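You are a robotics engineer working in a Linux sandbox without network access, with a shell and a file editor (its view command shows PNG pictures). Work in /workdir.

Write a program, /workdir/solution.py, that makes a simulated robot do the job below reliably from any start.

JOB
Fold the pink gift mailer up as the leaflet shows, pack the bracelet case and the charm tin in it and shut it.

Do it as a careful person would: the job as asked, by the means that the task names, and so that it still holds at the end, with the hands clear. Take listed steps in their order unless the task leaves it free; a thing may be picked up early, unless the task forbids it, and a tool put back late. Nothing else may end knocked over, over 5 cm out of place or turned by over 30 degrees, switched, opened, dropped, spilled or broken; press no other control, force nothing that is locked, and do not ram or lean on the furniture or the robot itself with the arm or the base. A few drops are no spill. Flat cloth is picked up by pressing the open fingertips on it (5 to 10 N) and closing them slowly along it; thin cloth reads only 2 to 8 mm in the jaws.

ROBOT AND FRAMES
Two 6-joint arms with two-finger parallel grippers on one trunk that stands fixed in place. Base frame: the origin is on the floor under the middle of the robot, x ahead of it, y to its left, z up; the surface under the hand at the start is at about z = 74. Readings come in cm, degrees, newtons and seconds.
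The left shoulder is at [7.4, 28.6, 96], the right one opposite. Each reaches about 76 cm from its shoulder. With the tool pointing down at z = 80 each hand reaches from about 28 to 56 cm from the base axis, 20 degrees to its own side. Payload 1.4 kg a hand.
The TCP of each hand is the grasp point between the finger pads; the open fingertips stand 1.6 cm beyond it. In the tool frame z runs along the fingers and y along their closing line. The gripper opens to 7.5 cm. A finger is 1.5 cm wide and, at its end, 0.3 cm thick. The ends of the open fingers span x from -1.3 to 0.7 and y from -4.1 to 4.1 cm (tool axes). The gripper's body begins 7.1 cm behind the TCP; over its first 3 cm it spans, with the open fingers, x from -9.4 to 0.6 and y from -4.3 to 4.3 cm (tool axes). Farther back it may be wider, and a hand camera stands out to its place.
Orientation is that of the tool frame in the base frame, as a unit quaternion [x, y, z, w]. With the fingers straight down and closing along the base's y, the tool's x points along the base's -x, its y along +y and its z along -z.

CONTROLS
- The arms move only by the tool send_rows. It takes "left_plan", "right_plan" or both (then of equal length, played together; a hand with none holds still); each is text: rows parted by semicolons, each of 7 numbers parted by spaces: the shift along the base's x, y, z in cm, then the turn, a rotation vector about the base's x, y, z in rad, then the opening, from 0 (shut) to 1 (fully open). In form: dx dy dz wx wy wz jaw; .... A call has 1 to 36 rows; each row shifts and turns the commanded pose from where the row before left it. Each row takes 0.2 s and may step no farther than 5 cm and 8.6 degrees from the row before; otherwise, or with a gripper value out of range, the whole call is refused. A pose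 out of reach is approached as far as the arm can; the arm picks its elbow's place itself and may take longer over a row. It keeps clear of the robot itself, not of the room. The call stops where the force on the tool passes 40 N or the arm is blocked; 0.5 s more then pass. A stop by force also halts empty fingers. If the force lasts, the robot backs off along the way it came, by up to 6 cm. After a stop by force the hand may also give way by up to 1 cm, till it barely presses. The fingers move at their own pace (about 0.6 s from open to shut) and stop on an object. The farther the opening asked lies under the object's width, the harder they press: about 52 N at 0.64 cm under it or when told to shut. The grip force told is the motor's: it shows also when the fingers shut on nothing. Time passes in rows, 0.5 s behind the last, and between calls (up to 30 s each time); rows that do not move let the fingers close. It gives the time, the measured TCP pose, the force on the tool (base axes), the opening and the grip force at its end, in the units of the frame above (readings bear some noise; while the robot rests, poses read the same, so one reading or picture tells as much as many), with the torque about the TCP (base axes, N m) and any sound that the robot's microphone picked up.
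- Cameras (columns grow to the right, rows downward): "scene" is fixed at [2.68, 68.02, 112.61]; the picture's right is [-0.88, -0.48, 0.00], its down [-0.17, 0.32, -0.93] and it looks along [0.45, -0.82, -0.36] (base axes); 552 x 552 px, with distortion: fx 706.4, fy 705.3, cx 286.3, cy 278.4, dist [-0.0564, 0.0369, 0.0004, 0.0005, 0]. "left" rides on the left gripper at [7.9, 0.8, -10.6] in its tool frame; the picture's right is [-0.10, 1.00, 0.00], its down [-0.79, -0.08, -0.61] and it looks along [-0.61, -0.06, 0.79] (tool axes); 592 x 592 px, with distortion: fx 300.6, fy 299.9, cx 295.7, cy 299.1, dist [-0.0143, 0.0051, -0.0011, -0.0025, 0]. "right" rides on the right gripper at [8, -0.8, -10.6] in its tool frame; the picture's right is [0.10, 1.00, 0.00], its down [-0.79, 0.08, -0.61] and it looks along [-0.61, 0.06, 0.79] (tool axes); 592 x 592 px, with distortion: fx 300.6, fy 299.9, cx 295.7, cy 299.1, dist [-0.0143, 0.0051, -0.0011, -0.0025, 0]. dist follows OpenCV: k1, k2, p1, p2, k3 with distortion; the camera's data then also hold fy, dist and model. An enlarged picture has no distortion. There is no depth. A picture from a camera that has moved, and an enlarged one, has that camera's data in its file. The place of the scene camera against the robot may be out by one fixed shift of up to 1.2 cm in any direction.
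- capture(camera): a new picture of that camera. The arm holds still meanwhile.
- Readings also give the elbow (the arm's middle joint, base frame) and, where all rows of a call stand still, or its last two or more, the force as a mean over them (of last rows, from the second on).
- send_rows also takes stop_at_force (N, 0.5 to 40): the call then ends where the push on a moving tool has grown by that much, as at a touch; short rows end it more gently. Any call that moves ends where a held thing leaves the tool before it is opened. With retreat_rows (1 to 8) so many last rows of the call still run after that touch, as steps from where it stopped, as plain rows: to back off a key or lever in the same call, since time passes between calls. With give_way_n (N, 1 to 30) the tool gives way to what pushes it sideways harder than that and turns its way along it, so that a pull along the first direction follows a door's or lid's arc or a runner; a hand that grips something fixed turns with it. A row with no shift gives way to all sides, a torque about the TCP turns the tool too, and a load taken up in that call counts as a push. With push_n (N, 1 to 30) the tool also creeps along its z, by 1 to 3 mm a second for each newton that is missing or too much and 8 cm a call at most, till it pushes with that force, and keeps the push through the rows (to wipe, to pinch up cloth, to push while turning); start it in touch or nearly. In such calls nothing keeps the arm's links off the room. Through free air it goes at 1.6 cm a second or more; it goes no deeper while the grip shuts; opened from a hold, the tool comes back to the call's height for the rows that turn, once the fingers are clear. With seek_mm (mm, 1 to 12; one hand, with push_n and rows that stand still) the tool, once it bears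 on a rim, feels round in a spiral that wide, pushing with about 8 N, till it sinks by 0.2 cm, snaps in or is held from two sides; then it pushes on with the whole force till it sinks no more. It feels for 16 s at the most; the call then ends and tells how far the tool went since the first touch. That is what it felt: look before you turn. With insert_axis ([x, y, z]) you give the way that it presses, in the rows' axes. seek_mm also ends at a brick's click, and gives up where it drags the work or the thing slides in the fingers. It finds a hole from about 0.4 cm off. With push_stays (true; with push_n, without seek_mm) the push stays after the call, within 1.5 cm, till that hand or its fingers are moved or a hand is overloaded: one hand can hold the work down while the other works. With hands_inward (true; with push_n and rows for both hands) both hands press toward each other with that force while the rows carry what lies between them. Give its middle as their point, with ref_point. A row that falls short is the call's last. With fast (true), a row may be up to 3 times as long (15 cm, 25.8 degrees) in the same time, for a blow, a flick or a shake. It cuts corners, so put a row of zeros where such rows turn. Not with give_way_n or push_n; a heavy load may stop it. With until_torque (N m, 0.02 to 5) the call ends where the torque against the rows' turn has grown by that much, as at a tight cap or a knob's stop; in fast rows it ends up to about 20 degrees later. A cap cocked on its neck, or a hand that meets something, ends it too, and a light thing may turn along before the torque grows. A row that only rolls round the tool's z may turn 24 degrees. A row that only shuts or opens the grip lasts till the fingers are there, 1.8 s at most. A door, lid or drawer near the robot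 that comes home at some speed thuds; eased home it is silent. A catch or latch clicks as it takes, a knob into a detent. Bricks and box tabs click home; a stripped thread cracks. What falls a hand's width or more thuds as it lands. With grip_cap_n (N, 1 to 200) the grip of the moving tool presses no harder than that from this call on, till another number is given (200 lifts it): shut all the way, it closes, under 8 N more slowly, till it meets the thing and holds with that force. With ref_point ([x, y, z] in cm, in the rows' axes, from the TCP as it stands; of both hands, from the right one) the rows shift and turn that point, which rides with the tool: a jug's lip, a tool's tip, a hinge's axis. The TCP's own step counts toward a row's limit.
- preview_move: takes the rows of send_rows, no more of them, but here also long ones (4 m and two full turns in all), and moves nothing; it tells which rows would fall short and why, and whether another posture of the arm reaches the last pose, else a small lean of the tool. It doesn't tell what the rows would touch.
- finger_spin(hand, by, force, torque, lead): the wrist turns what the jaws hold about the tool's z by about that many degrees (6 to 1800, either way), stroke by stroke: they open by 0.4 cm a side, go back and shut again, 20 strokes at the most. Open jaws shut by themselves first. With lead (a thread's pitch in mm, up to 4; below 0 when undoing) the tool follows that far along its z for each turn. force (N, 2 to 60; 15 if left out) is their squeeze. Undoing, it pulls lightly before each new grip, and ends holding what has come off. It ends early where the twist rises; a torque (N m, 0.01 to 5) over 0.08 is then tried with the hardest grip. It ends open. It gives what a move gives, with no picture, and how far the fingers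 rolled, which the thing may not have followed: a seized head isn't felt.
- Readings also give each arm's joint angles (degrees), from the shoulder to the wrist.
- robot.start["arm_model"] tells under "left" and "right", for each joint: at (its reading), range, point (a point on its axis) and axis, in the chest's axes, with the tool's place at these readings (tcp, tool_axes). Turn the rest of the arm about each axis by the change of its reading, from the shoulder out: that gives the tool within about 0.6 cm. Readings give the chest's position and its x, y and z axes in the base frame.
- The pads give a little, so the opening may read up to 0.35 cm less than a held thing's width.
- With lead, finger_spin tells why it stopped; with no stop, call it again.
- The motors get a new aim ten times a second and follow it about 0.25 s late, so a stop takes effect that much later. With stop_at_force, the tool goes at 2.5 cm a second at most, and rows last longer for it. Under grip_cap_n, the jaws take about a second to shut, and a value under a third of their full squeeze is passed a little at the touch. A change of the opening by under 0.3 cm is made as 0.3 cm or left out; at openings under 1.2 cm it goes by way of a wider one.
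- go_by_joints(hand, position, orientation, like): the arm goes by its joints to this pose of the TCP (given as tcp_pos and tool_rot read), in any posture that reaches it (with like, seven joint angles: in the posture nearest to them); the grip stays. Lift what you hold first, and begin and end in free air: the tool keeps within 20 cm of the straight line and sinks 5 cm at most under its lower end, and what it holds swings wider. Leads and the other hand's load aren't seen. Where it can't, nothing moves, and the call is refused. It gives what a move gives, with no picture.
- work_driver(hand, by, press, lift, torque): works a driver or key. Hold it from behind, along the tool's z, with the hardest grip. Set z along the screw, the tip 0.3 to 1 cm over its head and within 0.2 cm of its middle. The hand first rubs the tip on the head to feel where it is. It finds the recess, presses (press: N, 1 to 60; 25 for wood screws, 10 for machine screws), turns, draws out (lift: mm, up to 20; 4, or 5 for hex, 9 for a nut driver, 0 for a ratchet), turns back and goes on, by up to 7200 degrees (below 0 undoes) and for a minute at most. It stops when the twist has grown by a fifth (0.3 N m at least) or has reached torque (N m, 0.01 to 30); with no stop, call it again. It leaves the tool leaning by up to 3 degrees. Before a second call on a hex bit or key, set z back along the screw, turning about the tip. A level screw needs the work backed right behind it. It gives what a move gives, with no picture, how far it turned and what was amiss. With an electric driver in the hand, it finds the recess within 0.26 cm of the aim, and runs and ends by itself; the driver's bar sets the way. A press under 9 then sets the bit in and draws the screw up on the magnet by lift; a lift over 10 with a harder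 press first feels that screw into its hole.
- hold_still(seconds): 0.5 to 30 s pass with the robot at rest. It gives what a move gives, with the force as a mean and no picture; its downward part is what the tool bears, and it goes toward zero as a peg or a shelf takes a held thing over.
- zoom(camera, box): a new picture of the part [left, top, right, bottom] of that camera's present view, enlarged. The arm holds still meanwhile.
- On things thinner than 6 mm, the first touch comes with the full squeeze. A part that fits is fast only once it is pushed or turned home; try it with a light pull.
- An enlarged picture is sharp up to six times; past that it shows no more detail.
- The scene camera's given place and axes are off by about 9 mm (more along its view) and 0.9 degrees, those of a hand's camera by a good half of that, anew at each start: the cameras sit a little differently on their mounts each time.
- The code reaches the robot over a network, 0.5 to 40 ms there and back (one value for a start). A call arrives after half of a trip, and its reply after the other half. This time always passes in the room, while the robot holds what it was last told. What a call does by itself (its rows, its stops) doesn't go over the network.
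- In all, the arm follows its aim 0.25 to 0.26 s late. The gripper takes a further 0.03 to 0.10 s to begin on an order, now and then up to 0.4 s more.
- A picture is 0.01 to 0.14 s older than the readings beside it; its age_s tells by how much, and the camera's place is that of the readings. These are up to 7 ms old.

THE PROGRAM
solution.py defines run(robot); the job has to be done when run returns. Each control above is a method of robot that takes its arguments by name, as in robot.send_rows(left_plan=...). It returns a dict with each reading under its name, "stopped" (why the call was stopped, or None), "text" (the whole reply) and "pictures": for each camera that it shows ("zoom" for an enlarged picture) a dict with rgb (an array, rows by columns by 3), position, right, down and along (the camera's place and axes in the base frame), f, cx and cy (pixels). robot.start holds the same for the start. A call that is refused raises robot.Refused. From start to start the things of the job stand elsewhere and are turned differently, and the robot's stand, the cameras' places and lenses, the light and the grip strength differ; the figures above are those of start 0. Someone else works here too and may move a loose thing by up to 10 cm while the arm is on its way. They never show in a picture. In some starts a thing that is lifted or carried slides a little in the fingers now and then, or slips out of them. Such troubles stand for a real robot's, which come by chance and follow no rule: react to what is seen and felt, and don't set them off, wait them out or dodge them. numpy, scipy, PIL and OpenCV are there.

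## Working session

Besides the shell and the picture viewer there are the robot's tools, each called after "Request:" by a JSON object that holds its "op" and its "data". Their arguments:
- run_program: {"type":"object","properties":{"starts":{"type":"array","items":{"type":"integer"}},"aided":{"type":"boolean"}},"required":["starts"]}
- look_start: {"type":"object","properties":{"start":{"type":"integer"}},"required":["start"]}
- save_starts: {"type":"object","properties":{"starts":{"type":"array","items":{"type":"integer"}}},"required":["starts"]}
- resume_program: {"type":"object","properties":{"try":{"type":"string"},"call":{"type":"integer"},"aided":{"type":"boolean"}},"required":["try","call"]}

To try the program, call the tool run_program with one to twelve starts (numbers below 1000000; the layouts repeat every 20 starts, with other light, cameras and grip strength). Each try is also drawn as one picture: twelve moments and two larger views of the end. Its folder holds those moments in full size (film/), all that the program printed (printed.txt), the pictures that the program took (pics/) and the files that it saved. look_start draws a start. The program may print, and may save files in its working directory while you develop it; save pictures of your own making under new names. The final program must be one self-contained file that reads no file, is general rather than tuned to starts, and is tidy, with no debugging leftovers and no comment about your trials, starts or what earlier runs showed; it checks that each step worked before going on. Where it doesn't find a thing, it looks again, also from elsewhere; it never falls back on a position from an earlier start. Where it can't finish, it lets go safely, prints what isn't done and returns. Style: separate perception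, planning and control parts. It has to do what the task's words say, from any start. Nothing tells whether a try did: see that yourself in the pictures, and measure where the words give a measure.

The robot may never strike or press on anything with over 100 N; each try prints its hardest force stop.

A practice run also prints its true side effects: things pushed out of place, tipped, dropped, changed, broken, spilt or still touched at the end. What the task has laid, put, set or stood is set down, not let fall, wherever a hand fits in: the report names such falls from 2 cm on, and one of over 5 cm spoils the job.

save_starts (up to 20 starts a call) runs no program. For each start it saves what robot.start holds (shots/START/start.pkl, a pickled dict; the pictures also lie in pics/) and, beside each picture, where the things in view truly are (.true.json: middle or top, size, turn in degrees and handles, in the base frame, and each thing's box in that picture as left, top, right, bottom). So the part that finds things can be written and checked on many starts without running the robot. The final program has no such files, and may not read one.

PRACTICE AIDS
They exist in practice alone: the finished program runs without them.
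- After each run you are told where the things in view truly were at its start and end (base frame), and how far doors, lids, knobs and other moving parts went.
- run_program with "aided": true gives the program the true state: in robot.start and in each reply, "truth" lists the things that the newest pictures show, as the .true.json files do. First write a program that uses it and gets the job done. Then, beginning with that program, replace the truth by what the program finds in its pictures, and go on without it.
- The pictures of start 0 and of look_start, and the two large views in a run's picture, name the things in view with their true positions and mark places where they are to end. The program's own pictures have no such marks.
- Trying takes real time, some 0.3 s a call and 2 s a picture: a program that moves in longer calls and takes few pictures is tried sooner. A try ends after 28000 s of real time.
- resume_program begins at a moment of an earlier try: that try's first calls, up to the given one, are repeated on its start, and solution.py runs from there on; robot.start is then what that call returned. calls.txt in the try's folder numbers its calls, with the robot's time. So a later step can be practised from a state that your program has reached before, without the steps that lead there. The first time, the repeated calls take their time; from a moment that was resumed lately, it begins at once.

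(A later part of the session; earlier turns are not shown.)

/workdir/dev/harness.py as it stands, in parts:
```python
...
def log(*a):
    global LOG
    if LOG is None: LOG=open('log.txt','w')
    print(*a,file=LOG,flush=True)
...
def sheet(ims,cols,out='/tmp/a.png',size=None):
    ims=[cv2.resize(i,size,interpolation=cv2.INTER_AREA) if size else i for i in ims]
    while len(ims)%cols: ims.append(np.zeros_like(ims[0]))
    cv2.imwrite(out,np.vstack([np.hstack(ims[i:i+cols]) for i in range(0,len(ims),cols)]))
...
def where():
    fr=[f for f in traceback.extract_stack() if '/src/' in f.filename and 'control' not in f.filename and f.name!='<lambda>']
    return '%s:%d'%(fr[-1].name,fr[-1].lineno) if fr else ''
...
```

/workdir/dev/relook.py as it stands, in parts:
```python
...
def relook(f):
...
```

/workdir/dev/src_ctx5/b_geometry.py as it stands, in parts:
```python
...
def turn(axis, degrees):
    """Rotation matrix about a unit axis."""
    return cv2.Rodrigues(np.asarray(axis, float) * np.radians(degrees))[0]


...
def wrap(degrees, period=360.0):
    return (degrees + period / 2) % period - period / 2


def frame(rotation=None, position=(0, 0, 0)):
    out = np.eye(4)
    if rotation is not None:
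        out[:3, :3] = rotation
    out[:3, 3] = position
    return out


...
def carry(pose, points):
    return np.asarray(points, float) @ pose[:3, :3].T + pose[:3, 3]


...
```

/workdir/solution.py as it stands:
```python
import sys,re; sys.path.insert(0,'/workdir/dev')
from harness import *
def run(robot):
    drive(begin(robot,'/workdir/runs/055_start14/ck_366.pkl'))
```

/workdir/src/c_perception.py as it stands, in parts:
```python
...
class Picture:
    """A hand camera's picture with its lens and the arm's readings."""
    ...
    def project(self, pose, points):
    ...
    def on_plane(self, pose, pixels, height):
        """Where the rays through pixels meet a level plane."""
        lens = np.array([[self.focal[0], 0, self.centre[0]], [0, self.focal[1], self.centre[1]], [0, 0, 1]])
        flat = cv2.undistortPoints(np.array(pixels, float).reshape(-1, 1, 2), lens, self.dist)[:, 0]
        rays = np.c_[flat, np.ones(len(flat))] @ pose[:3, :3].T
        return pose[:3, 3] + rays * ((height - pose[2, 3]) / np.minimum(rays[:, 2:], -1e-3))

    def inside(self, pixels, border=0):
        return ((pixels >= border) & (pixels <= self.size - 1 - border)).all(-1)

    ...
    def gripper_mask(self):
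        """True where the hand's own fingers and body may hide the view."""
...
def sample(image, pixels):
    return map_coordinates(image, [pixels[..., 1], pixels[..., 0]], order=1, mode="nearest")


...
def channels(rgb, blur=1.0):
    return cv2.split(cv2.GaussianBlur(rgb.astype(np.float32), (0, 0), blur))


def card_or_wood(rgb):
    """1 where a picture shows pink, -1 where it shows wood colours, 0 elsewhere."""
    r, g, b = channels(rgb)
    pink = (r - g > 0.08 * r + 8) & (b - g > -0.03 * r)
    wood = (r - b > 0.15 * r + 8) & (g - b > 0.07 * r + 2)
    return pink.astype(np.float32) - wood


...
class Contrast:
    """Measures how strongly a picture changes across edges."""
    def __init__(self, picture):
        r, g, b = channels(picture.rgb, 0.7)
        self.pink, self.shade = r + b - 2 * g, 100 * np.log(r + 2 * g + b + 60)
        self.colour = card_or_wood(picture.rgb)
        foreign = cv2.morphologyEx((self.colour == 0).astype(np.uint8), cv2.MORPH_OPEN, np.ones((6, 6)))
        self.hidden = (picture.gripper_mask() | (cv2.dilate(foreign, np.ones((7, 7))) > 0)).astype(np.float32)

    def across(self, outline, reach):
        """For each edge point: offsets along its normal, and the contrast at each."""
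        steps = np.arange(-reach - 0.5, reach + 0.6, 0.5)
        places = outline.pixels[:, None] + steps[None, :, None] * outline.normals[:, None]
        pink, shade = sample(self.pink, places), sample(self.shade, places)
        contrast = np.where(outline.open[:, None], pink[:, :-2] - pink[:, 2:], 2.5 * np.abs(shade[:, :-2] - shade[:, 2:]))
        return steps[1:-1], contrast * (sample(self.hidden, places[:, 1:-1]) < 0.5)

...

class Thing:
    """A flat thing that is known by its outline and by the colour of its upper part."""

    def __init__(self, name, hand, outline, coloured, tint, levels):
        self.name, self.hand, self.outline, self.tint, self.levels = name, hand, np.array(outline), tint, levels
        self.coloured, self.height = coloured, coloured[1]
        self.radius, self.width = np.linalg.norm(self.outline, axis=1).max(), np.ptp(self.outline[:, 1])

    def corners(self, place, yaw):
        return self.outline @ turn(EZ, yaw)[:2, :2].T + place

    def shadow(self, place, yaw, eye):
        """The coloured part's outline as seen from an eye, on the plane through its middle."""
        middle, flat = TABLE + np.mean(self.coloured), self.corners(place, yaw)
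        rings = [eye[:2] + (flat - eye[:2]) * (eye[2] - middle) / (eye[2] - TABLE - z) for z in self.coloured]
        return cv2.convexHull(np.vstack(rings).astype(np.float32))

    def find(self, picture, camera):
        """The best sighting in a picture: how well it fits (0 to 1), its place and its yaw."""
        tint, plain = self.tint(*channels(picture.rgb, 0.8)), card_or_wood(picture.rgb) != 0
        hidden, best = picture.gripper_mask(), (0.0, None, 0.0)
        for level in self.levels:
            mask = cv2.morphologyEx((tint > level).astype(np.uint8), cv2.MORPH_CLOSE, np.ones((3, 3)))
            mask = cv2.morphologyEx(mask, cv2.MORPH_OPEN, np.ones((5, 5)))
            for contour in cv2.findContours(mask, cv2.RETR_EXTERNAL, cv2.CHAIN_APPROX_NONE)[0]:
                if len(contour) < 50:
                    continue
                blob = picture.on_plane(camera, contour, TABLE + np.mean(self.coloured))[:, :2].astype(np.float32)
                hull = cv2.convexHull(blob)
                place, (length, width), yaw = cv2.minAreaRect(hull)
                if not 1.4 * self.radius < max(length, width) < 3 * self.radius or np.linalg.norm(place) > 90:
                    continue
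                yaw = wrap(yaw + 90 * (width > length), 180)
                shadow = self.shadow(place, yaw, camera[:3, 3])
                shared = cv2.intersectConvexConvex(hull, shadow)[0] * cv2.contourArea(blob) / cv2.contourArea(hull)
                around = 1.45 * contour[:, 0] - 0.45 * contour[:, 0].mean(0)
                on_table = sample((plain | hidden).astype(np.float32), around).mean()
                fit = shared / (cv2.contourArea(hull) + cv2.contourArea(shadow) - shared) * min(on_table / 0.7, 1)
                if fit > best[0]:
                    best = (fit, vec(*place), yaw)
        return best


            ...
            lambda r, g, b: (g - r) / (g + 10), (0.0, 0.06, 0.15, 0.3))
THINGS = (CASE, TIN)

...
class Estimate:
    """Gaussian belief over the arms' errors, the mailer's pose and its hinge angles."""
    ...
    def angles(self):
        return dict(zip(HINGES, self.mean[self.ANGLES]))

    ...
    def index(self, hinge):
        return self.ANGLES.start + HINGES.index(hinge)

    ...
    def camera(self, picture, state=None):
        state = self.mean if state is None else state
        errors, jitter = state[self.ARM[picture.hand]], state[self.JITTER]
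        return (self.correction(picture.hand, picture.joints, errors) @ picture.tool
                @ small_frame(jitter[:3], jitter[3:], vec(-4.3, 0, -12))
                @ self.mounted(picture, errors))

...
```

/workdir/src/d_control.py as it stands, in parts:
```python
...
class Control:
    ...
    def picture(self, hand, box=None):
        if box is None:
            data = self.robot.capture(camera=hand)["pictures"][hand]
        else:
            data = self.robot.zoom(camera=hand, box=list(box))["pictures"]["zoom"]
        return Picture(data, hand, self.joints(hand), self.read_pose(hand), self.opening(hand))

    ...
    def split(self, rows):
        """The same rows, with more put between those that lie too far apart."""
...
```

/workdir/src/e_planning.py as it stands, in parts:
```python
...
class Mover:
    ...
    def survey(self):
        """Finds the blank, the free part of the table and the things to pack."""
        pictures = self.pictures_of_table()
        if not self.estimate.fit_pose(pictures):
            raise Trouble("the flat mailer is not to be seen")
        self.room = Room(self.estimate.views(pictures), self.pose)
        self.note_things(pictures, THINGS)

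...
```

View /tmp/a.png

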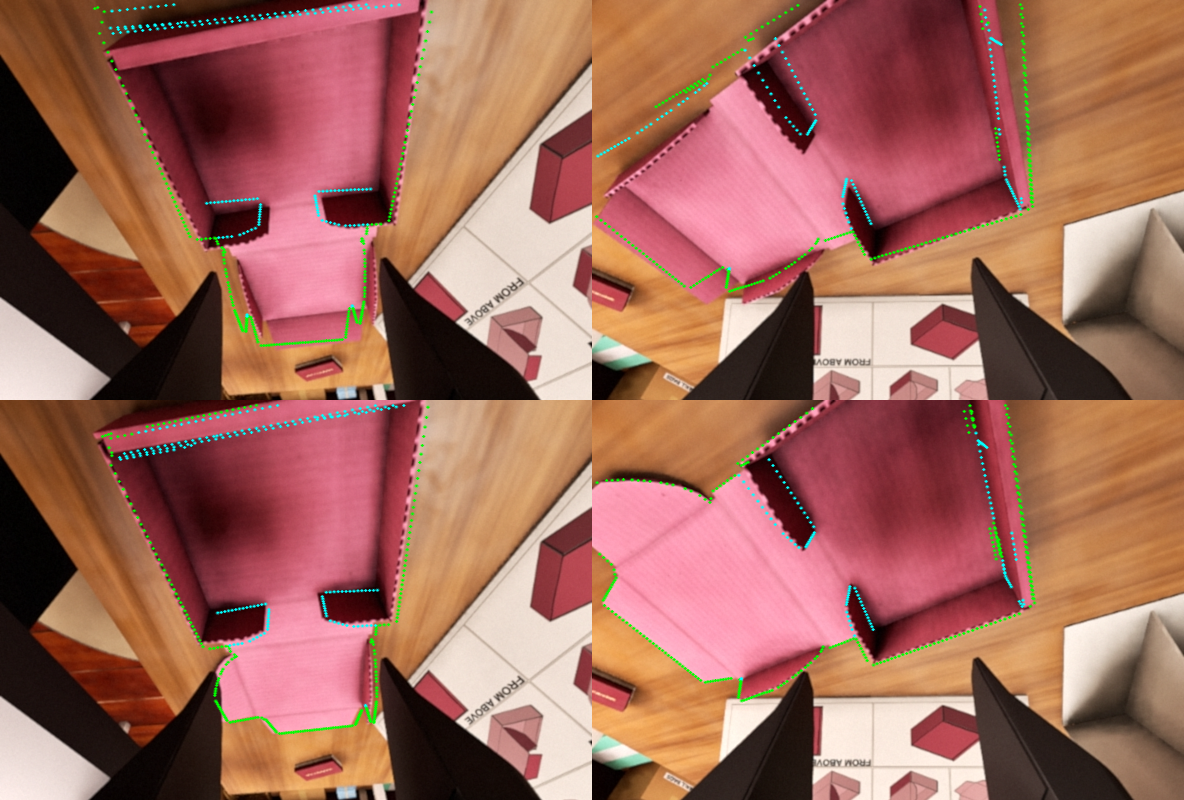

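```bash
cd /workdir; cat > dev/bench.py <<'E'
"""python3 dev/bench.py files: summary of the tracker on saved looks"""
import sys; sys.path.insert(0,'/workdir/dev')
from relook import *
import os
if os.environ.get('PATCH'): exec(open(os.environ['PATCH']).read(),harness.__dict__)
P=[];H=[];F=0; Q=[]
_fe=Estimate.fit_edges; last=[]
def fe(e,p,r,w=None):
    o=_fe(e,p,r,w)
    if len(r)>5: last.append(o)
    return o
Estimate.fit_edges=fe
for f in [a for a in sys.argv[1:] if a[0]!='-']:
    last.clear(); d,e,s,w=relook(f); T=d['T']; m=T['pink gift mailer']; q=sum(last[-2:]); 
    if w==99 or '-a' in sys.argv or w>4: print(s,q)
    if w==99: F+=1; continue
    Q.append(q[0]/q[1]); P.append(e.mean[e.POSE]-np.r_[m['centre'][:2],m['yaw']%360-180]); H+=[e.angles[h]-T[h]['now'] for h in d['changed'] if h in d['fresh']]
P=np.array(P); print('fail',F,'n',len(P),'pose mean',P.mean(0),'std',P.std(0),'max',np.abs(P-P.mean(0)).max(0),'hinge rms %.2f max %.1f'%(np.sqrt(np.mean(np.square(H))),np.abs(H).max()),'ratio',np.percentile(Q,[0,10,50]))
E
python3 dev/bench.py runs/05[57]_start14/look_*.pkl
cat > /tmp/p1.py <<'E'
_i=Contrast.__init__
def __init__(self,picture):
    _i(self,picture)
    r, g, b = channels(picture.rgb, 0.7)
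    self.pink=600*np.clip((r+b-2*g)/(r+g+b+30),0.0,0.18)
Contrast.__init__=__init__
E
PATCH=/tmp/p1.py python3 dev/bench.py runs/05[57]_start14/look_*.pkl
```

```text
057_start14/look_409.pkl ok 0.4s err[-0.5  0.1 -0.2] R=80(+9.3) I=99(-8.8) fBE=85(+0.5) nBE=89(-0.4) [349. 371.]
057_start14/look_546.pkl ok 0.3s err[-0.7  0.   0.3] fFE=90(+4.4) nFE=90(+4.3) [380. 432.]
057_start14/look_592.pkl ok 0.6s err[-0.6  0.   0.5] R=78(-7.0) fW=92(-0.1) [419. 438.]
057_start14/look_630.pkl FAILED 0.8s err[0.8 1.4 9. ] I=101(+5.2) [258. 491.]
057_start14/look_702.pkl ok 0.3s err[-0.5  0.4  0.1] R=78(-4.8) nW=14(-0.8) [490. 494.]
057_start14/look_730.pkl ok 0.5s err[-0.5  0.4  0.7] nFE=90(+5.9) nW=22(-2.1) [416. 453.]
057_start14/look_750.pkl ok 0.2s err[-0.5  0.2  0.1] fFE=90(+4.4) [398. 413.]
057_start14/look_786.pkl ok 0.2s err[-0.6 -0.4  0.5] F=90(-4.2) I=101(+4.8) fBE=93(+4.9) nBE=88(+5.3) [380. 491.]
057_start14/look_892.pkl ok 0.4s err[-0.5  0.4  1. ] R=76(-5.6) I=103(+2.7) Fl=62(+1.2) [486. 511.]
057_start14/look_911.pkl FAILED 0.6s err[-0.9  0.9 -4. ] I=103(+2.6) [301. 475.]
fail 2 n 36 pose mean [-0.56  0.11  0.3 ] std [0.08 0.18 0.35] max [0.17 0.5  0.77] hinge rms 0.84 max 2.4 ratio [0.77 0.89 0.96]
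055_start14/look_138.pkl ok 0.4s err[-0.7 -0.1  0.3] fS=12(+5.4) [279. 332.]
055_start14/look_415.pkl ok 1.0s err[-0.6  0.2  0.2] R=39(-4.6) I=71(+3.8) fBE=85(-0.2) nBE=89(+0.2) [340. 343.]
057_start14/look_409.pkl ok 0.7s err[-0.6  0.1 -0. ] R=80(+9.3) I=99(-8.7) fBE=85(+0.8) nBE=89(+0.2) [346. 360.]
057_start14/look_592.pkl ok 0.7s err[-0.7 -0.1  0.5] R=78(-7.1) fW=92(+0.1) [400. 427.]
057_start14/look_630.pkl ok 0.4s err[-0.5  0.2  0.5] I=101(+4.7) [420. 465.]
057_start14/look_702.pkl ok 0.6s err[-0.7  0.3  0.3] R=78(-4.8) nW=14(-0.4) [479. 495.]
057_start14/look_730.pkl ok 0.8s err[-0.7  0.3  0.9] nFE=90(+5.5) nW=22(-4.2) [428. 444.]
057_start14/look_892.pkl ok 1.1s err[-0.5  0.3  1. ] R=76(-5.6) Fl=62(+0.9) [456. 504.]
fail 0 n 38 pose mean [-0.61  0.13  0.34] std [0.08 0.14 0.31] max [0.17 0.31 0.73] hinge rms 1.73 max 5.4 ratio [0.84 0.88 0.93]
```

```bash
cd /workdir; python3 - <<'E'
p='src/c_perception.py'; s=open(p).read()
s=s.replace('''        self.pink, self.shade = r + b - 2 * g, 100 * np.log(r + 2 * g + b + 60)
''','''        self.pink, self.shade = r + b - 2 * g, 100 * np.log(r + 2 * g + b + 60)
        self.pink_in_any_light = 600 * np.clip(self.pink / (r + g + b + 30), 0, 0.18)
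''')
s=s.replace('''        pink, shade = sample(self.pink, places), sample(self.shade, places)
''','''        pink, shade = sample(self.pink_in_any_light if reach > 4 else self.pink, places), sample(self.shade, places)
''')
open(p,'w').write(s)
E
python3 dev/bench.py runs/05[57]_start14/look_*.pkl
python3 - <<'E'
import sys; sys.path.insert(0,'/workdir/dev')
from harness import *
ims=[]
for f in ['966','968','938','988']:
    d=pickle.load(open('runs/057_start14/thing_%s.pkl'%f,'rb')); p,cam=d['views'][0]; t=d['T']['bracelet case']
    r,g,b=channels(p.rgb,0.8)
    for name,tint in (('dark',np.log(255/(g+b+10))),('hue',(r-b)/(r+10))):
        ims.append(cv2.applyColorMap(np.clip((tint+0.3)*150 if name=='dark' else tint*300,0,255).astype(np.uint8),cv2.COLORMAP_JET))
sheet(ims,4,size=(400,400))
E
```

```text
057_start14/look_409.pkl ok 1.0s err[-0.6  0.1 -0.1] R=80(+9.3) I=99(-8.8) fBE=85(+0.5) nBE=89(-0.3) [350. 372.]
057_start14/look_592.pkl ok 0.8s err[-0.6  0.   0.5] R=78(-7.0) fW=92(-0.1) [420. 437.]
057_start14/look_630.pkl ok 0.9s err[-0.5  0.1  0.5] I=101(+5.3) [381. 482.]
057_start14/look_702.pkl ok 0.9s err[-0.5  0.4  0.1] R=78(-4.8) nW=14(-0.8) [490. 494.]
057_start14/look_730.pkl ok 0.8s err[-0.5  0.4  0.8] nFE=90(+6.0) nW=22(-2.1) [417. 453.]
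057_start14/look_750.pkl ok 0.4s err[-0.5  0.2  0.1] fFE=90(+4.4) [398. 413.]
057_start14/look_892.pkl ok 0.8s err[-0.5  0.4  1. ] R=76(-5.6) I=103(+2.7) Fl=62(+1.1) [486. 511.]
fail 0 n 38 pose mean [-0.56  0.12  0.32] std [0.07 0.15 0.34] max [0.16 0.35 0.76] hinge rms 0.90 max 2.6 ratio [0.79 0.91 0.96]
```

View /tmp/a.png

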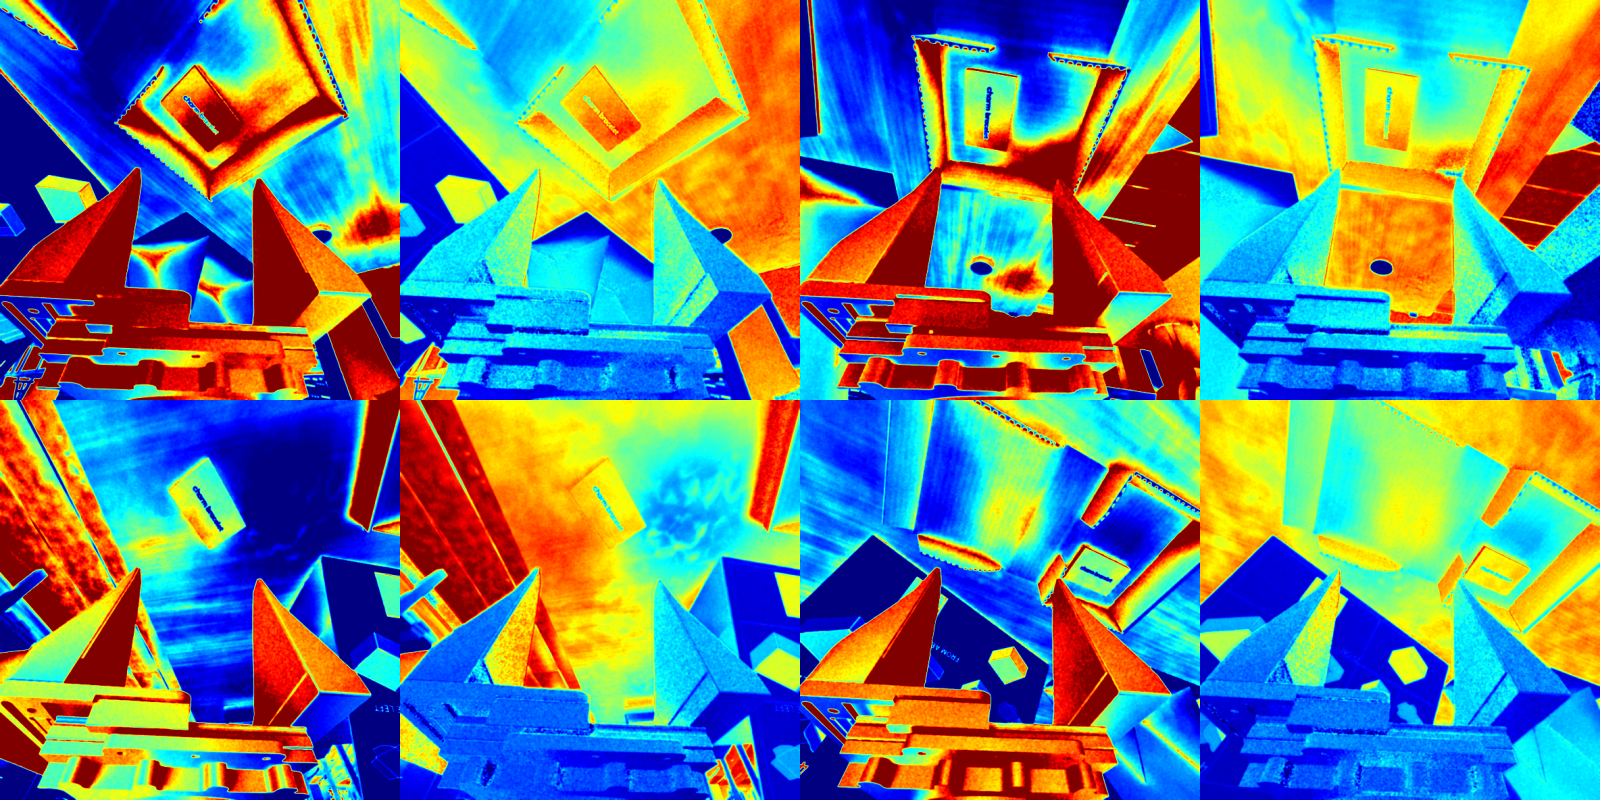

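```bash
cd /workdir; ls runs/049_start12 runs/049_start12/pics | head -50; ls runs/*/thing_*.pkl | wc -l; ls shots | tr '\n' ' '; cat runs/049_start12/pics/$(ls runs/049_start12/pics | grep json | sed -n 5p) | head -c 900
```

```text
runs/049_start12:
calls.txt
film
film.png
log.txt
pics
printed.txt
solution.py
survey.pkl
track.pkl

runs/049_start12/pics:
000_left.json
000_left.png
000_right.json
000_right.png
000_scene.json
000_scene.png
004_left.json
004_left.png
006_left.json
006_left.png
009_left.json
009_left.png
010_zoom.json
010_zoom.png
012_left.json
012_left.png
016_right.json
016_right.png
019_right.json
019_right.png
021_right.json
021_right.png
022_zoom.json
022_zoom.png
025_right.json
025_right.png
12
0 1 10 11 12 13 14 15 16 17 18 19 2 3 4 5 6 7 8 9 {"position": [38.96, 31.62, 104.35], "right": [0.9938, -0.1114, 0.0045], "down": [-0.0907, -0.7832, 0.6152], "along": [-0.065, -0.6117, -0.7884], "f": 300.6, "cx": 295.7, "cy": 299.1, "fy": 299.9, "dist": [-0.0143, 0.0051, -0.0011, -0.0025, 0], "model": "radial", "age_s": 0.031}
```

```bash
cd /workdir; cat runs/049_start12/solution.py; python3 - <<'E'
import sys; sys.path.insert(0,'/workdir/dev')
from harness import *
d=pickle.load(open('runs/049_start12/survey.pkl','rb'))
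print(type(d), d.keys() if isinstance(d,dict) else [type(x) for x in d])
import json
print(open('shots/12/pics/000_left.true.json').read()[:300] if os.path.exists('shots/12/pics/000_left.true.json') else os.listdir('shots/12'))
E
```

```text
import sys,re; sys.path.insert(0,'/workdir/dev')
from harness import *
def run(robot):
    r=Spy(robot); j=Job(r); c=j.control; e=j.estimate
    def view(h,x,y,z,hd,lean=0,toward=0):
        s=OWN[h]; return Station(tool_pose((x,s*y,TABLE+z),s*hd,lean,s*toward),JAW)
    c.swing(**{h:view(h,28,36,18,-20) for h in HANDS})
    P=[]
    for h in HANDS:
        for k,v in enumerate([(36,52,18,-75),(38,24,18,-90),(40,10,18,-20),(28,6,19,-35)]):
            c.swing(**{h:view(h,*v)})
            P.append(c.picture(h))
            if k==2: log('tips',e.see_fingertips(c.picture(h,(170,190,430,450))))
        c.swing(**{h:view(h,28,36,18,-20)})
    pickle.dump((e,P,r.T),open('survey.pkl','wb'))
<class 'tuple'> [<class 'harness.Estimate'>, <class 'list'>, <class 'dict'>]
{"time_s": 0.0, "things": [{"name": "pink gift mailer", "centre": [45.3, 4.5, 74.1], "size": [17.3, 15.3, 0.3], "yaw": 160.0, "tilt": 0, "foot_top_z": [74.0, 74.3], "box": [191, 203, 315, 326]}, {"name": "bracelet case", "centre": [61.5, -47.0, 74.9], "size": [8.4, 5.4, 1.8], "yaw": 59.0, "tilt": 0,
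```

```bash
cd /workdir; python3 - <<'E'
p='src/c_perception.py'; s=open(p).read()
a=s.index('class Thing:'); b=s.index('THINGS = (CASE, TIN)')
s=s[:a]+'''class Thing:
    """A flat thing to be packed, and the hand that takes it."""

    def __init__(self, name, hand, outline, height):
        self.name, self.hand, self.outline, self.height = name, hand, np.array(outline), height
        self.radius, self.width = np.linalg.norm(self.outline, axis=1).max(), np.ptp(self.outline[:, 1])

    def corners(self, place, yaw):
        return self.outline @ turn(EZ, yaw)[:2, :2].T + place

    def find(self, picture, camera):
        """The best sighting in a picture: how well it fits (0 to 1), its place and its yaw."""
        near = [found for found in self.sightings(picture, camera) if np.linalg.norm(found[1]) < 90]
        return max(near, key=lambda found: found[0], default=(0.0, None, 0.0))


def patches(mask, close, least):
    """The outlines of a mask's patches, with gaps bridged."""
    mask = cv2.morphologyEx(mask.astype(np.uint8), cv2.MORPH_CLOSE, np.ones((close, close)))
    return [c[:, 0] for c in cv2.findContours(mask, cv2.RETR_EXTERNAL, cv2.CHAIN_APPROX_NONE)[0] if len(c) >= least]


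class Case(Thing):
    """A dark red box that is known by the line of gold writing on its lid."""

    WRITING = 5.3
    RIM = np.array([(x, s * 2.7, 0, 0, s, 0) for x in np.arange(-3.5, 3.6, 0.5) for s in (1, -1)]
                   + [(s * 4.2, y, 0, s, 0, 0) for y in np.arange(-2, 2.1, 0.5) for s in (1, -1)])

    def sightings(self, picture, camera):
        r, g, b = channels(picture.rgb, 0.8)
        red, hidden = (r - g) / (r + 10) * (b - g > -0.06 * r), picture.gripper_mask().astype(np.float32)
        marks = cv2.morphologyEx(red, cv2.MORPH_BLACKHAT, np.ones((17, 17)))
        for contour in [c for level in (0.1, 0.2) for close in (3, 7) for c in patches(marks > level, close, 24)]:
            writing = picture.on_plane(camera, contour, TABLE + self.height)[:, :2].astype(np.float32)
            place, size, yaw = cv2.minAreaRect(writing)
            if abs(max(size) - self.WRITING) > 1.0 or min(size) > 1.7:
                continue
            yaw, scale = wrap(yaw + 90 * (size[1] > size[0]), 180), max(size) / self.WRITING
            top = frame(turn(EZ, yaw), (*place, TABLE + self.height))
            inner, outer = (picture.project(camera, carry(top, scale * self.RIM[:, :3] + out * self.RIM[:, 3:]))
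                            for out in (-0.5, 0.6))
            stands_out = (sample(red, outer) < 0.1) | (np.abs(np.log((sample(b, outer) + 10) / (sample(b, inner) + 10))) > 0.12)
            shown = picture.inside(outer) & (sample(hidden, outer) < 0.5)
            good = (sample(red, inner) > 0.2) * (0.4 + 0.6 * stands_out)
            yield np.where(shown, good, 0.5).mean() - 0.2 * abs(scale - 1), vec(*place), yaw


class Tin(Thing):
    """A round tin that is known by its green lid."""

    LID = (0.9, 1.7)

    def shadow(self, place, eye):
        """The lid's outline as seen from an eye, on the plane through its middle."""
        middle, flat = TABLE + np.mean(self.LID), self.corners(place, 0)
        rings = [eye[:2] + (flat - eye[:2]) * (eye[2] - middle) / (eye[2] - TABLE - z) for z in self.LID]
        return cv2.convexHull(np.vstack(rings).astype(np.float32))

    def sightings(self, picture, camera):
        r, g, _ = channels(picture.rgb, 0.8)
        ground = ((card_or_wood(picture.rgb) != 0) | picture.gripper_mask()).astype(np.float32)
        for level in (0.0, 0.06, 0.15, 0.3):
            green = cv2.morphologyEx((g - r > level * (g + 10)).astype(np.uint8), cv2.MORPH_CLOSE, np.ones((3, 3)))
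            for contour in patches(cv2.morphologyEx(green, cv2.MORPH_OPEN, np.ones((5, 5))), 1, 50):
                blob = picture.on_plane(camera, contour, TABLE + np.mean(self.LID))[:, :2].astype(np.float32)
                hull = cv2.convexHull(blob)
                place, size, _ = cv2.minAreaRect(hull)
                if not 1.4 * self.radius < max(size) < 3 * self.radius:
                    continue
                shadow = self.shadow(place, camera[:3, 3])
                shared = cv2.intersectConvexConvex(hull, shadow)[0] * cv2.contourArea(blob) / cv2.contourArea(hull)
                alone = sample(ground, 1.45 * contour - 0.45 * contour.mean(0)).mean()
                yield shared / (cv2.contourArea(hull) + cv2.contourArea(shadow) - shared) * min(alone / 0.7, 1), vec(*place), 0.0


CASE = Case("bracelet case", "right", [(4.2, 2.7), (-4.2, 2.7), (-4.2, -2.7), (4.2, -2.7)], 1.8)
TIN = Tin("charm tin", "left", [(2.5 * cos(a), 2.5 * sin(a)) for a in range(0, 360, 15)], 1.7)
'''+s[b:]
open(p,'w').write(s)
E
cat > dev/thingbench.py <<'E'
import sys; sys.path.insert(0,'/workdir/dev')
from harness import *
import json
def items(pats):
    for pat in pats:
      for f in sorted(glob.glob(pat)):
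        d=pickle.load(open(f,'rb'))
        if 'survey' in f: yield f,[(p,p.pose) for p in d[1]],d[2]
        elif 'thing_' in f: yield f,d['views'],d['T']
        elif 'look_' in f:
            e=Estimate(d['arms']); e.mean=d['post']; yield f,e.views(d['pictures']),d['T']
        else:
            T={t['name']:t for g in glob.glob(os.path.dirname(f)+'/pics/*.true.json') for t in json.load(open(g))['things']}
            v=[]
            for h in HANDS:
                p=Picture(d['pictures'][h],h,None,frame(Rotation.from_quat(d[h+'_tool_rot']).as_matrix(),d[h+'_tcp_pos']),7.5); v.append((p,p.pose))
            yield f,v,T
th=TIN if '-t' in sys.argv else CASE; FP=[]
for f,views,T in items([a for a in sys.argv[1:] if a[0]!='-']):
    if th.name not in T: continue
    t=T[th.name]; s=''
    for p,cam in views:
        px=p.project(cam,vec(*t['centre'])); vis=p.inside(px,15) and not p.gripper_mask()[int(px[1]),int(px[0])]
        S=[x for x in th.sightings(p,cam) if np.linalg.norm(x[1])<90]; ok=[x for x in S if np.linalg.norm(x[1]-t['centre'][:2])<5]; FP+=[(round(float(x[0]),2),f[5:]) for x in S if np.linalg.norm(x[1]-t['centre'][:2])>=5]
        if ok: x=max(ok,key=lambda x:x[0]); s+=' | d%.0f %.2f %s %.0f'%(np.linalg.norm(cam[:3,3]-t['centre']),x[0],(x[1]-t['centre'][:2]).round(1),wrap(x[2]-t['yaw'],180))
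        elif vis: s+=' | d%.0f MISS'%np.linalg.norm(cam[:3,3]-t['centre'])
    if s and '-q' not in sys.argv: print(f[5:],s)
print('false',sorted(set(FP))[::-1][:6])
E
python3 dev/thingbench.py 'runs/049*/survey.pkl' 'runs/*/thing_*.pkl' 'shots/*/start.pkl' runs/057_start14/look_963.pkl; python3 dev/thingbench.py -q 'runs/05[57]*/look_*.pkl'
```

```text
049_start1/survey.pkl  | d49 0.72 [ 0.8 -3.2] 4 | d46 0.41 [-3.7  0.7] 0 | d30 0.73 [-0.1 -0.9] 5 | d32 0.73 [ 1.3 -2. ] 6 | d38 0.67 [ 3.1 -1.3] 4
049_start12/survey.pkl  | d42 0.82 [ 3.3 -1.4] 1
049_start13/survey.pkl  | d31 0.85 [0.5 0.6] 1
049_start19/survey.pkl  | d50 0.44 [-0.9  0.7] 1 | d53 0.60 [-0.9  0.6] -1 | d49 0.49 [-0.9 -0.3] -0 | d32 0.80 [-0.1 -0.6] -0 | d35 0.86 [ 0.1 -1. ] 1 | d42 0.59 [ 1.  -1.4] 3
049_start3/survey.pkl  | d64 0.62 [-3.2  1.6] -5 | d34 0.89 [-1.4 -0.1] -2
049_start4/survey.pkl  | d45 0.78 [-1.2 -3.1] -4
050_start14/thing_022.pkl  | d34 0.84 [-0.6 -0.1] 0
057_start14/thing_938.pkl  | d27 0.94 [-0.1  0.3] 0
057_start14/thing_942.pkl  | d17 0.79 [-0.1  0.3] 1
057_start14/thing_966.pkl  | d26 0.97 [-0.1  1. ] 0
057_start14/thing_968.pkl  | d26 0.96 [-0.3  0.9] 0
057_start14/thing_988.pkl  | d34 0.87 [-0.3  0.6] -0 | d31 0.96 [-0.4  0.2] 1 | d37 0.84 [-0.1  0.8] 0 | d35 MISS | d46 0.80 [-0.4  0.9] 1 | d39 0.97 [-0.2  0.1] 1 | d71 0.48 [-0.5  0.3] -6
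057_start14/thing_990.pkl  | d30 0.96 [-0.3  0.6] 1
057_start14/thing_992.pkl  | d31 0.83 [-0.4  0.8] -1
/0/start.pkl  | d46 0.45 [0.4 1.9] 7
/1/start.pkl  | d39 0.84 [-3.5  1. ] 3
/10/start.pkl  | d45 0.69 [2.5 1. ] 2
/11/start.pkl  | d39 0.76 [0.7 0.9] -1
/12/start.pkl  | d47 0.93 [ 3.5 -1.8] 1
/13/start.pkl  | d40 0.85 [1.  0.9] 1
/14/start.pkl  | d48 0.50 [-1.8  1.6] -6
/15/start.pkl  | d52 0.78 [-2.8 -0.7] -1
/16/start.pkl  | d38 0.73 [-0.4  0.1] 3
/17/start.pkl  | d48 MISS
/18/start.pkl  | d43 0.87 [-0.8 -0. ] 3
/2/start.pkl  | d52 0.81 [ 2.6 -0.5] 5
/3/start.pkl  | d32 0.84 [-0.9  0. ] -1
/4/start.pkl  | d74 MISS | d53 0.81 [-0.4 -2.2] -4
/5/start.pkl  | d47 0.84 [-0.1  2.1] 1
/6/start.pkl  | d39 MISS
/7/start.pkl  | d39 0.94 [-1.1 -0. ] -6
/8/start.pkl  | d47 0.76 [0.1 0.7] -1
/9/start.pkl  | d35 0.78 [-0.9  0.7] 1
057_start14/look_963.pkl  | d28 0.98 [-0.5  0.6] 1 | d29 0.92 [-0.2  0.4] -1
false [(0.87, '057_start14/look_963.pkl'), (0.57, '057_start14/thing_990.pkl'), (0.56, '049_start13/survey.pkl'), (0.55, '057_start14/thing_966.pkl'), (0.54, '057_start14/thing_990.pkl'), (0.5, '057_start14/thing_968.pkl')]
false [(0.87, '057_start14/look_963.pkl'), (0.79, '055_start14/look_415.pkl'), (0.64, '055_start14/look_200.pkl'), (0.63, '055_start14/look_200.pkl'), (0.62, '057_start14/look_653.pkl'), (0.58, '057_start14/look_807.pkl')]
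```

```bash
cd /workdir; cat > /tmp/tv.py <<'E'
import sys; sys.argv=sys.argv[:1]; exec(open('/workdir/dev/thingbench.py').read().split("th=TIN")[0])
ims=[]
for f,views,T in items(['runs/057_start14/look_963.pkl','runs/055_start14/look_415.pkl','runs/049_start1/survey.pkl','shots/6/start.pkl','shots/17/start.pkl','shots/0/start.pkl','runs/057_start14/thing_942.pkl']):
    t=T['bracelet case']
    for p,cam in views:
        S=sorted(CASE.sightings(p,cam),key=lambda x:-x[0]); px=p.project(cam,vec(*t['centre'])); vis=p.inside(px,15) and not p.gripper_mask()[int(px[1]),int(px[0])]
        ok=[x for x in S if np.linalg.norm(x[1]-t['centre'][:2])<5]; bad=[x for x in S if np.linalg.norm(x[1]-t['centre'][:2])>=5 and x[0]>0.7][:1]
        L=bad+([ok[0] if ok else (0,vec(*t['centre'][:2]),t['yaw'])] if vis and (not ok or ok[0][0]<0.8) else [])
        for x in L:
            c=p.project(cam,vec(*x[1],75.8)); im=cv2.resize(p.rgb[...,::-1],None,fx=2,fy=2,interpolation=cv2.INTER_CUBIC)
            cv2.polylines(im,[(2*p.project(cam,np.c_[CASE.corners(x[1],x[2]),np.full(4,75.8)])).astype(np.int32)],True,(0,255,0))
            im=cv2.getRectSubPix(im,(280,280),tuple(float(v) for v in 2*c)); cv2.putText(im,'%.2f'%x[0],(5,20),0,0.7,(255,255,0),2); ims.append(im)
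sheet(ims[:12],4)
E
python3 /tmp/tv.py
```

```text
(no output)
```

View /tmp/a.png

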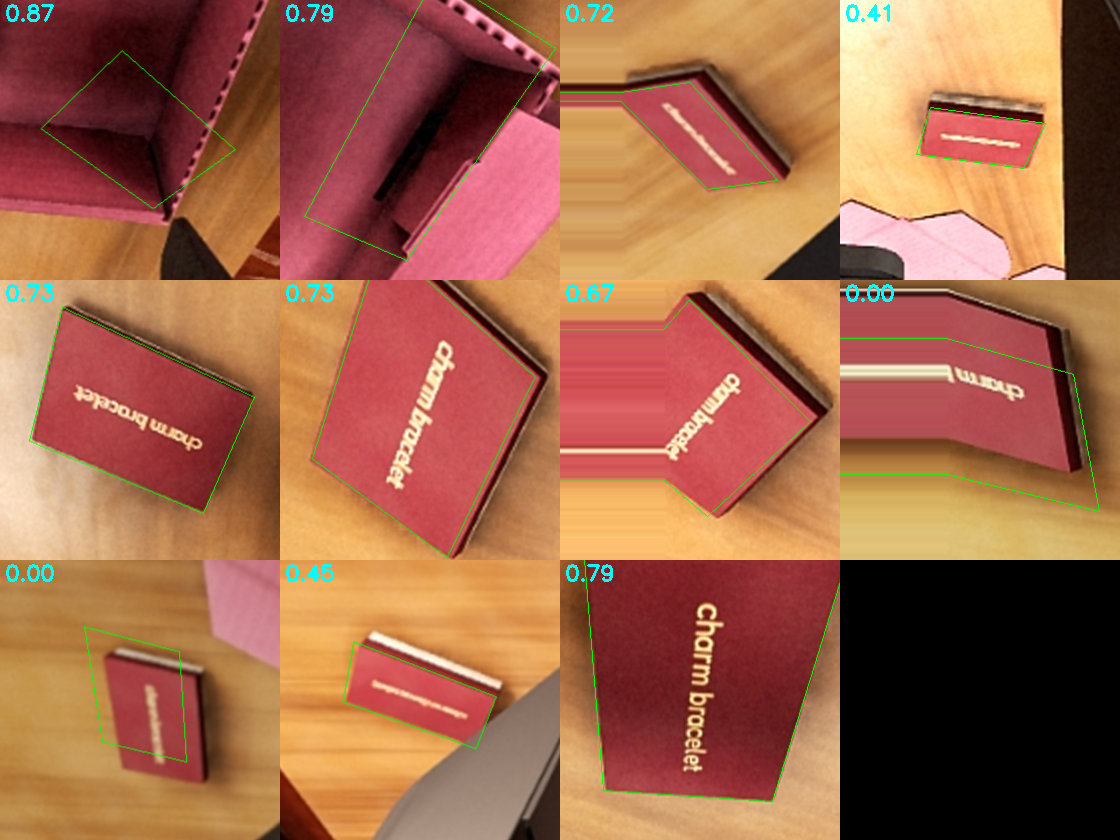

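```bash
cd /workdir; python3 - <<'E'
p='src/c_perception.py'; s=open(p).read()
a=s.index('        marks = cv2.morphologyEx(red'); b=s.index('class Tin(')
s=s[:a]+'''        marks = cv2.morphologyEx(np.log(g + 20), cv2.MORPH_TOPHAT, np.ones((17, 17))) * (cv2.blur(red, (13, 13)) > 0.1) * (red < 0.15)
        for contour in [c for level in (0.25, 0.5) for close in (3, 7, 11) for c in patches(marks > level, close, 24)]:
            writing = picture.on_plane(camera, contour, TABLE + self.height)[:, :2].astype(np.float32)
            place, size, yaw = cv2.minAreaRect(writing)
            if abs(max(size) - self.WRITING) > 1.0 or min(size) > 1.7:
                continue
            yaw = wrap(yaw + 90 * (size[1] > size[0]), 180)
            top = frame(turn(EZ, yaw), (*place, TABLE + self.height))
            inner, outer = (picture.project(camera, carry(top, self.RIM[:, :3] + out * self.RIM[:, 3:])) for out in (-0.6, 0.7))
            stands_out = (sample(red, outer) < 0.1) | (np.abs(np.log((sample(b, outer) + 10) / (sample(b, inner) + 10))) > 0.12)
            shown = picture.inside(outer) & (sample(hidden, outer) < 0.5)
            good = (sample(red, inner) > 0.2) * (0.4 + 0.6 * stands_out)
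            yield np.where(shown, good, 0.6).mean() - 0.05 * abs(max(size) - self.WRITING), vec(*place), yaw, max(size)


'''+s[b:]
s=s.replace('WRITING = 5.3','WRITING = 4.8')
open(p,'w').write(s)
E
sed -i "s/wrap(x\[2\]-t\['yaw'\],180))/wrap(x[2]-t['yaw'],180))+' '.join(' L%.1f'%v for v in x[3:])/" dev/thingbench.py
python3 dev/thingbench.py 'runs/049*/survey.pkl' 'runs/*/thing_*.pkl' 'shots/*/start.pkl' runs/057_start14/look_963.pkl; python3 dev/thingbench.py -q 'runs/05[57]*/look_*.pkl'
```

```text
049_start1/survey.pkl  | d49 MISS | d46 0.87 [-3.7  0.7] 1 L5.6 | d30 MISS | d32 0.34 [-3.  -0.3] -87 L4.7 | d38 0.19 [-2.  -0.1] -82 L4.1
049_start12/survey.pkl  | d42 MISS
049_start13/survey.pkl  | d31 MISS
049_start19/survey.pkl  | d50 0.82 [-0.9  0.7] 0 L5.7 | d53 0.75 [-0.8  0.6] -1 L5.4 | d49 0.96 [-0.9 -0.3] -2 L5.5 | d32 0.96 [-0.1 -0.6] -0 L5.7 | d35 0.95 [ 0.1 -1.1] 2 L5.8 | d42 0.78 [ 0.9 -1.3] 1 L5.8
049_start3/survey.pkl  | d64 0.90 [-3.2  1.6] -5 L5.5 | d34 0.91 [-1.4 -0.1] -3 L5.5
049_start4/survey.pkl  | d45 0.98 [-1.1 -3. ] -3 L5.2
050_start14/thing_022.pkl  | d34 0.84 [-0.5 -0.1] 0 L5.6
057_start14/thing_938.pkl  | d27 0.97 [0.  0.4] 0 L5.4
057_start14/thing_942.pkl  | d17 0.95 [-0.1  0.3] 1 L5.8
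057_start14/thing_966.pkl  | d26 MISS
057_start14/thing_968.pkl  | d26 MISS
057_start14/thing_988.pkl  | d34 0.91 [-0.3  0.7] -0 L5.7 | d31 MISS | d37 0.72 [-0.1  0.8] 0 L5.5 | d35 0.65 [-0.3  0. ] 0 L5.8 | d46 0.82 [-0.3  0.8] 1 L5.7 | d39 0.96 [-0.2  0.1] 2 L5.7
057_start14/thing_990.pkl  | d30 MISS
057_start14/thing_992.pkl  | d31 MISS
/0/start.pkl  | d46 0.78 [0.4 1.9] 7 L5.7
/1/start.pkl  | d39 0.88 [-3.5  1.1] 3 L5.4
/10/start.pkl  | d45 MISS
/11/start.pkl  | d39 0.93 [0.7 0.9] -1 L5.7
/12/start.pkl  | d47 MISS
/13/start.pkl  | d40 MISS
/14/start.pkl  | d48 MISS
/15/start.pkl  | d52 0.97 [-2.7 -0.6] -1 L5.5
/16/start.pkl  | d38 0.13 [-2.6 -4.1] -86 L4.4
/17/start.pkl  | d48 0.09 [-3.   1.8] -88 L4.6
/18/start.pkl  | d43 MISS
/2/start.pkl  | d52 0.96 [ 2.6 -0.5] 5 L5.7
/3/start.pkl  | d32 0.96 [-0.9  0. ] -1 L5.6
/4/start.pkl  | d74 MISS | d53 MISS
/5/start.pkl  | d47 0.87 [-0.1  2. ] 1 L4.8
/6/start.pkl  | d39 MISS
/7/start.pkl  | d39 0.95 [-1.1 -0. ] -7 L5.7
/8/start.pkl  | d47 0.85 [0.1 0.5] 1 L5.1
/9/start.pkl  | d35 MISS
057_start14/look_963.pkl  | d28 MISS | d29 0.77 [-3.3  0.5] -0 L4.5
false [(0.6, '057_start14/thing_988.pkl'), (0.59, '050_start14/thing_022.pkl'), (0.59, '049_start4/survey.pkl'), (0.59, '049_start19/survey.pkl'), (0.59, '049_start13/survey.pkl'), (0.59, '049_start1/survey.pkl')]
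false [(0.68, '057_start14/look_730.pkl'), (0.64, '057_start14/look_508.pkl'), (0.63, '057_start14/look_768.pkl'), (0.62, '057_start14/look_630.pkl'), (0.61, '057_start14/look_911.pkl'), (0.6, '057_start14/look_911.pkl')]
```

```bash
cd /workdir; sed -i 's/WRITING = 4.8/WRITING = 5.7/' src/c_perception.py
python3 dev/thingbench.py 'runs/049*/survey.pkl' 'runs/*/thing_*.pkl' 'shots/*/start.pkl' runs/057_start14/look_963.pkl | sed 's/ \[[^]]*\]//g' | awk '{printf "%s; ", $0} END{print ""}'; python3 dev/thingbench.py -q 'runs/05[57]*/look_*.pkl'
```

```text
049_start1/survey.pkl  | d49 0.96 4 L6.0 | d46 0.91 2 L5.7 | d30 0.99 5 L5.8 | d32 0.96 6 L5.9 | d38 0.81 5 L5.9; 049_start12/survey.pkl  | d42 MISS; 049_start13/survey.pkl  | d31 0.99 1 L5.8; 049_start19/survey.pkl  | d50 0.86 0 L5.7 | d53 0.76 -1 L5.4 | d49 0.99 -2 L5.5 | d32 1.00 -0 L5.7 | d35 1.00 2 L5.8 | d42 0.83 1 L5.8; 049_start3/survey.pkl  | d64 0.92 -5 L5.5 | d34 0.94 -3 L5.5; 049_start4/survey.pkl  | d45 0.98 -3 L5.2; 050_start14/thing_022.pkl  | d34 0.88 1 L5.6; 057_start14/thing_938.pkl  | d27 1.00 0 L5.8; 057_start14/thing_942.pkl  | d17 1.00 1 L5.8; 057_start14/thing_966.pkl  | d26 0.99 1 L5.9; 057_start14/thing_968.pkl  | d26 0.99 1 L5.9; 057_start14/thing_988.pkl  | d34 0.96 -0 L5.7 | d31 0.98 1 L5.9 | d37 0.74 0 L5.5 | d35 0.69 0 L5.8 | d46 0.86 1 L5.7 | d39 1.00 2 L5.7; 057_start14/thing_990.pkl  | d30 0.95 1 L5.9; 057_start14/thing_992.pkl  | d31 0.88 1 L5.9; /0/start.pkl  | d46 0.82 7 L5.7; /1/start.pkl  | d39 0.91 3 L5.5; /10/start.pkl  | d45 MISS; /11/start.pkl  | d39 0.97 -1 L5.7; /12/start.pkl  | d47 MISS; /13/start.pkl  | d40 MISS; /14/start.pkl  | d48 0.99 -7 L5.9; /15/start.pkl  | d52 0.99 -0 L5.5; /17/start.pkl  | d48 0.98 1 L6.0; /18/start.pkl  | d43 0.39 3 L6.4; /2/start.pkl  | d52 1.00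 5 L5.7; /3/start.pkl  | d32 0.99 -1 L5.6; /4/start.pkl  | d74 0.40 5 L6.2 | d53 MISS; /5/start.pkl  | d47 0.83 1 L4.8; /6/start.pkl  | d39 MISS; /7/start.pkl  | d39 1.00 -7 L5.7; /8/start.pkl  | d47 0.84 0 L5.1; /9/start.pkl  | d35 MISS; 057_start14/look_963.pkl  | d28 0.99 1 L5.9 | d29 0.89 0 L5.9; false; 
false [(0.72, '055_start14/look_415.pkl'), (0.7, '057_start14/look_592.pkl'), (0.67, '057_start14/look_835.pkl'), (0.65, '057_start14/look_592.pkl'), (0.65, '057_start14/look_481.pkl'), (0.64, '057_start14/look_786.pkl')]
```

```bash
cd /workdir; cat > /tmp/tv.py <<'E'
import sys; sys.argv=sys.argv[:1]; exec(open('/workdir/dev/thingbench.py').read().split("th=TIN")[0])
ims=[]
for f,views,T in items(['runs/049_start12/survey.pkl','shots/9/start.pkl','shots/10/start.pkl','shots/12/start.pkl','shots/13/start.pkl','shots/18/start.pkl']):
    t=T['bracelet case']
    for p,cam in views:
        px=p.project(cam,vec(*t['centre'])); vis=p.inside(px,15) and not p.gripper_mask()[int(px[1]),int(px[0])]
        if not vis: continue
        r,g,b=channels(p.rgb,0.8); red=(r-g)/(r+10)*(b-g>-0.06*r)
        marks = cv2.morphologyEx(np.log(g + 20), cv2.MORPH_TOPHAT, np.ones((17, 17))) * (cv2.blur(red, (13, 13)) > 0.1) * (red < 0.15)
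        for im in (p.rgb[...,::-1].copy(), np.dstack([(marks>0.25)*255,(marks>0.5)*255,np.clip(red*400,0,255)]).astype(np.uint8)):
            ims.append(cv2.resize(cv2.getRectSubPix(im,(120,120),tuple(float(v) for v in px)),(240,240),interpolation=0))
sheet(ims[:12],4)
E
python3 /tmp/tv.py
```

```text
(no output)
```

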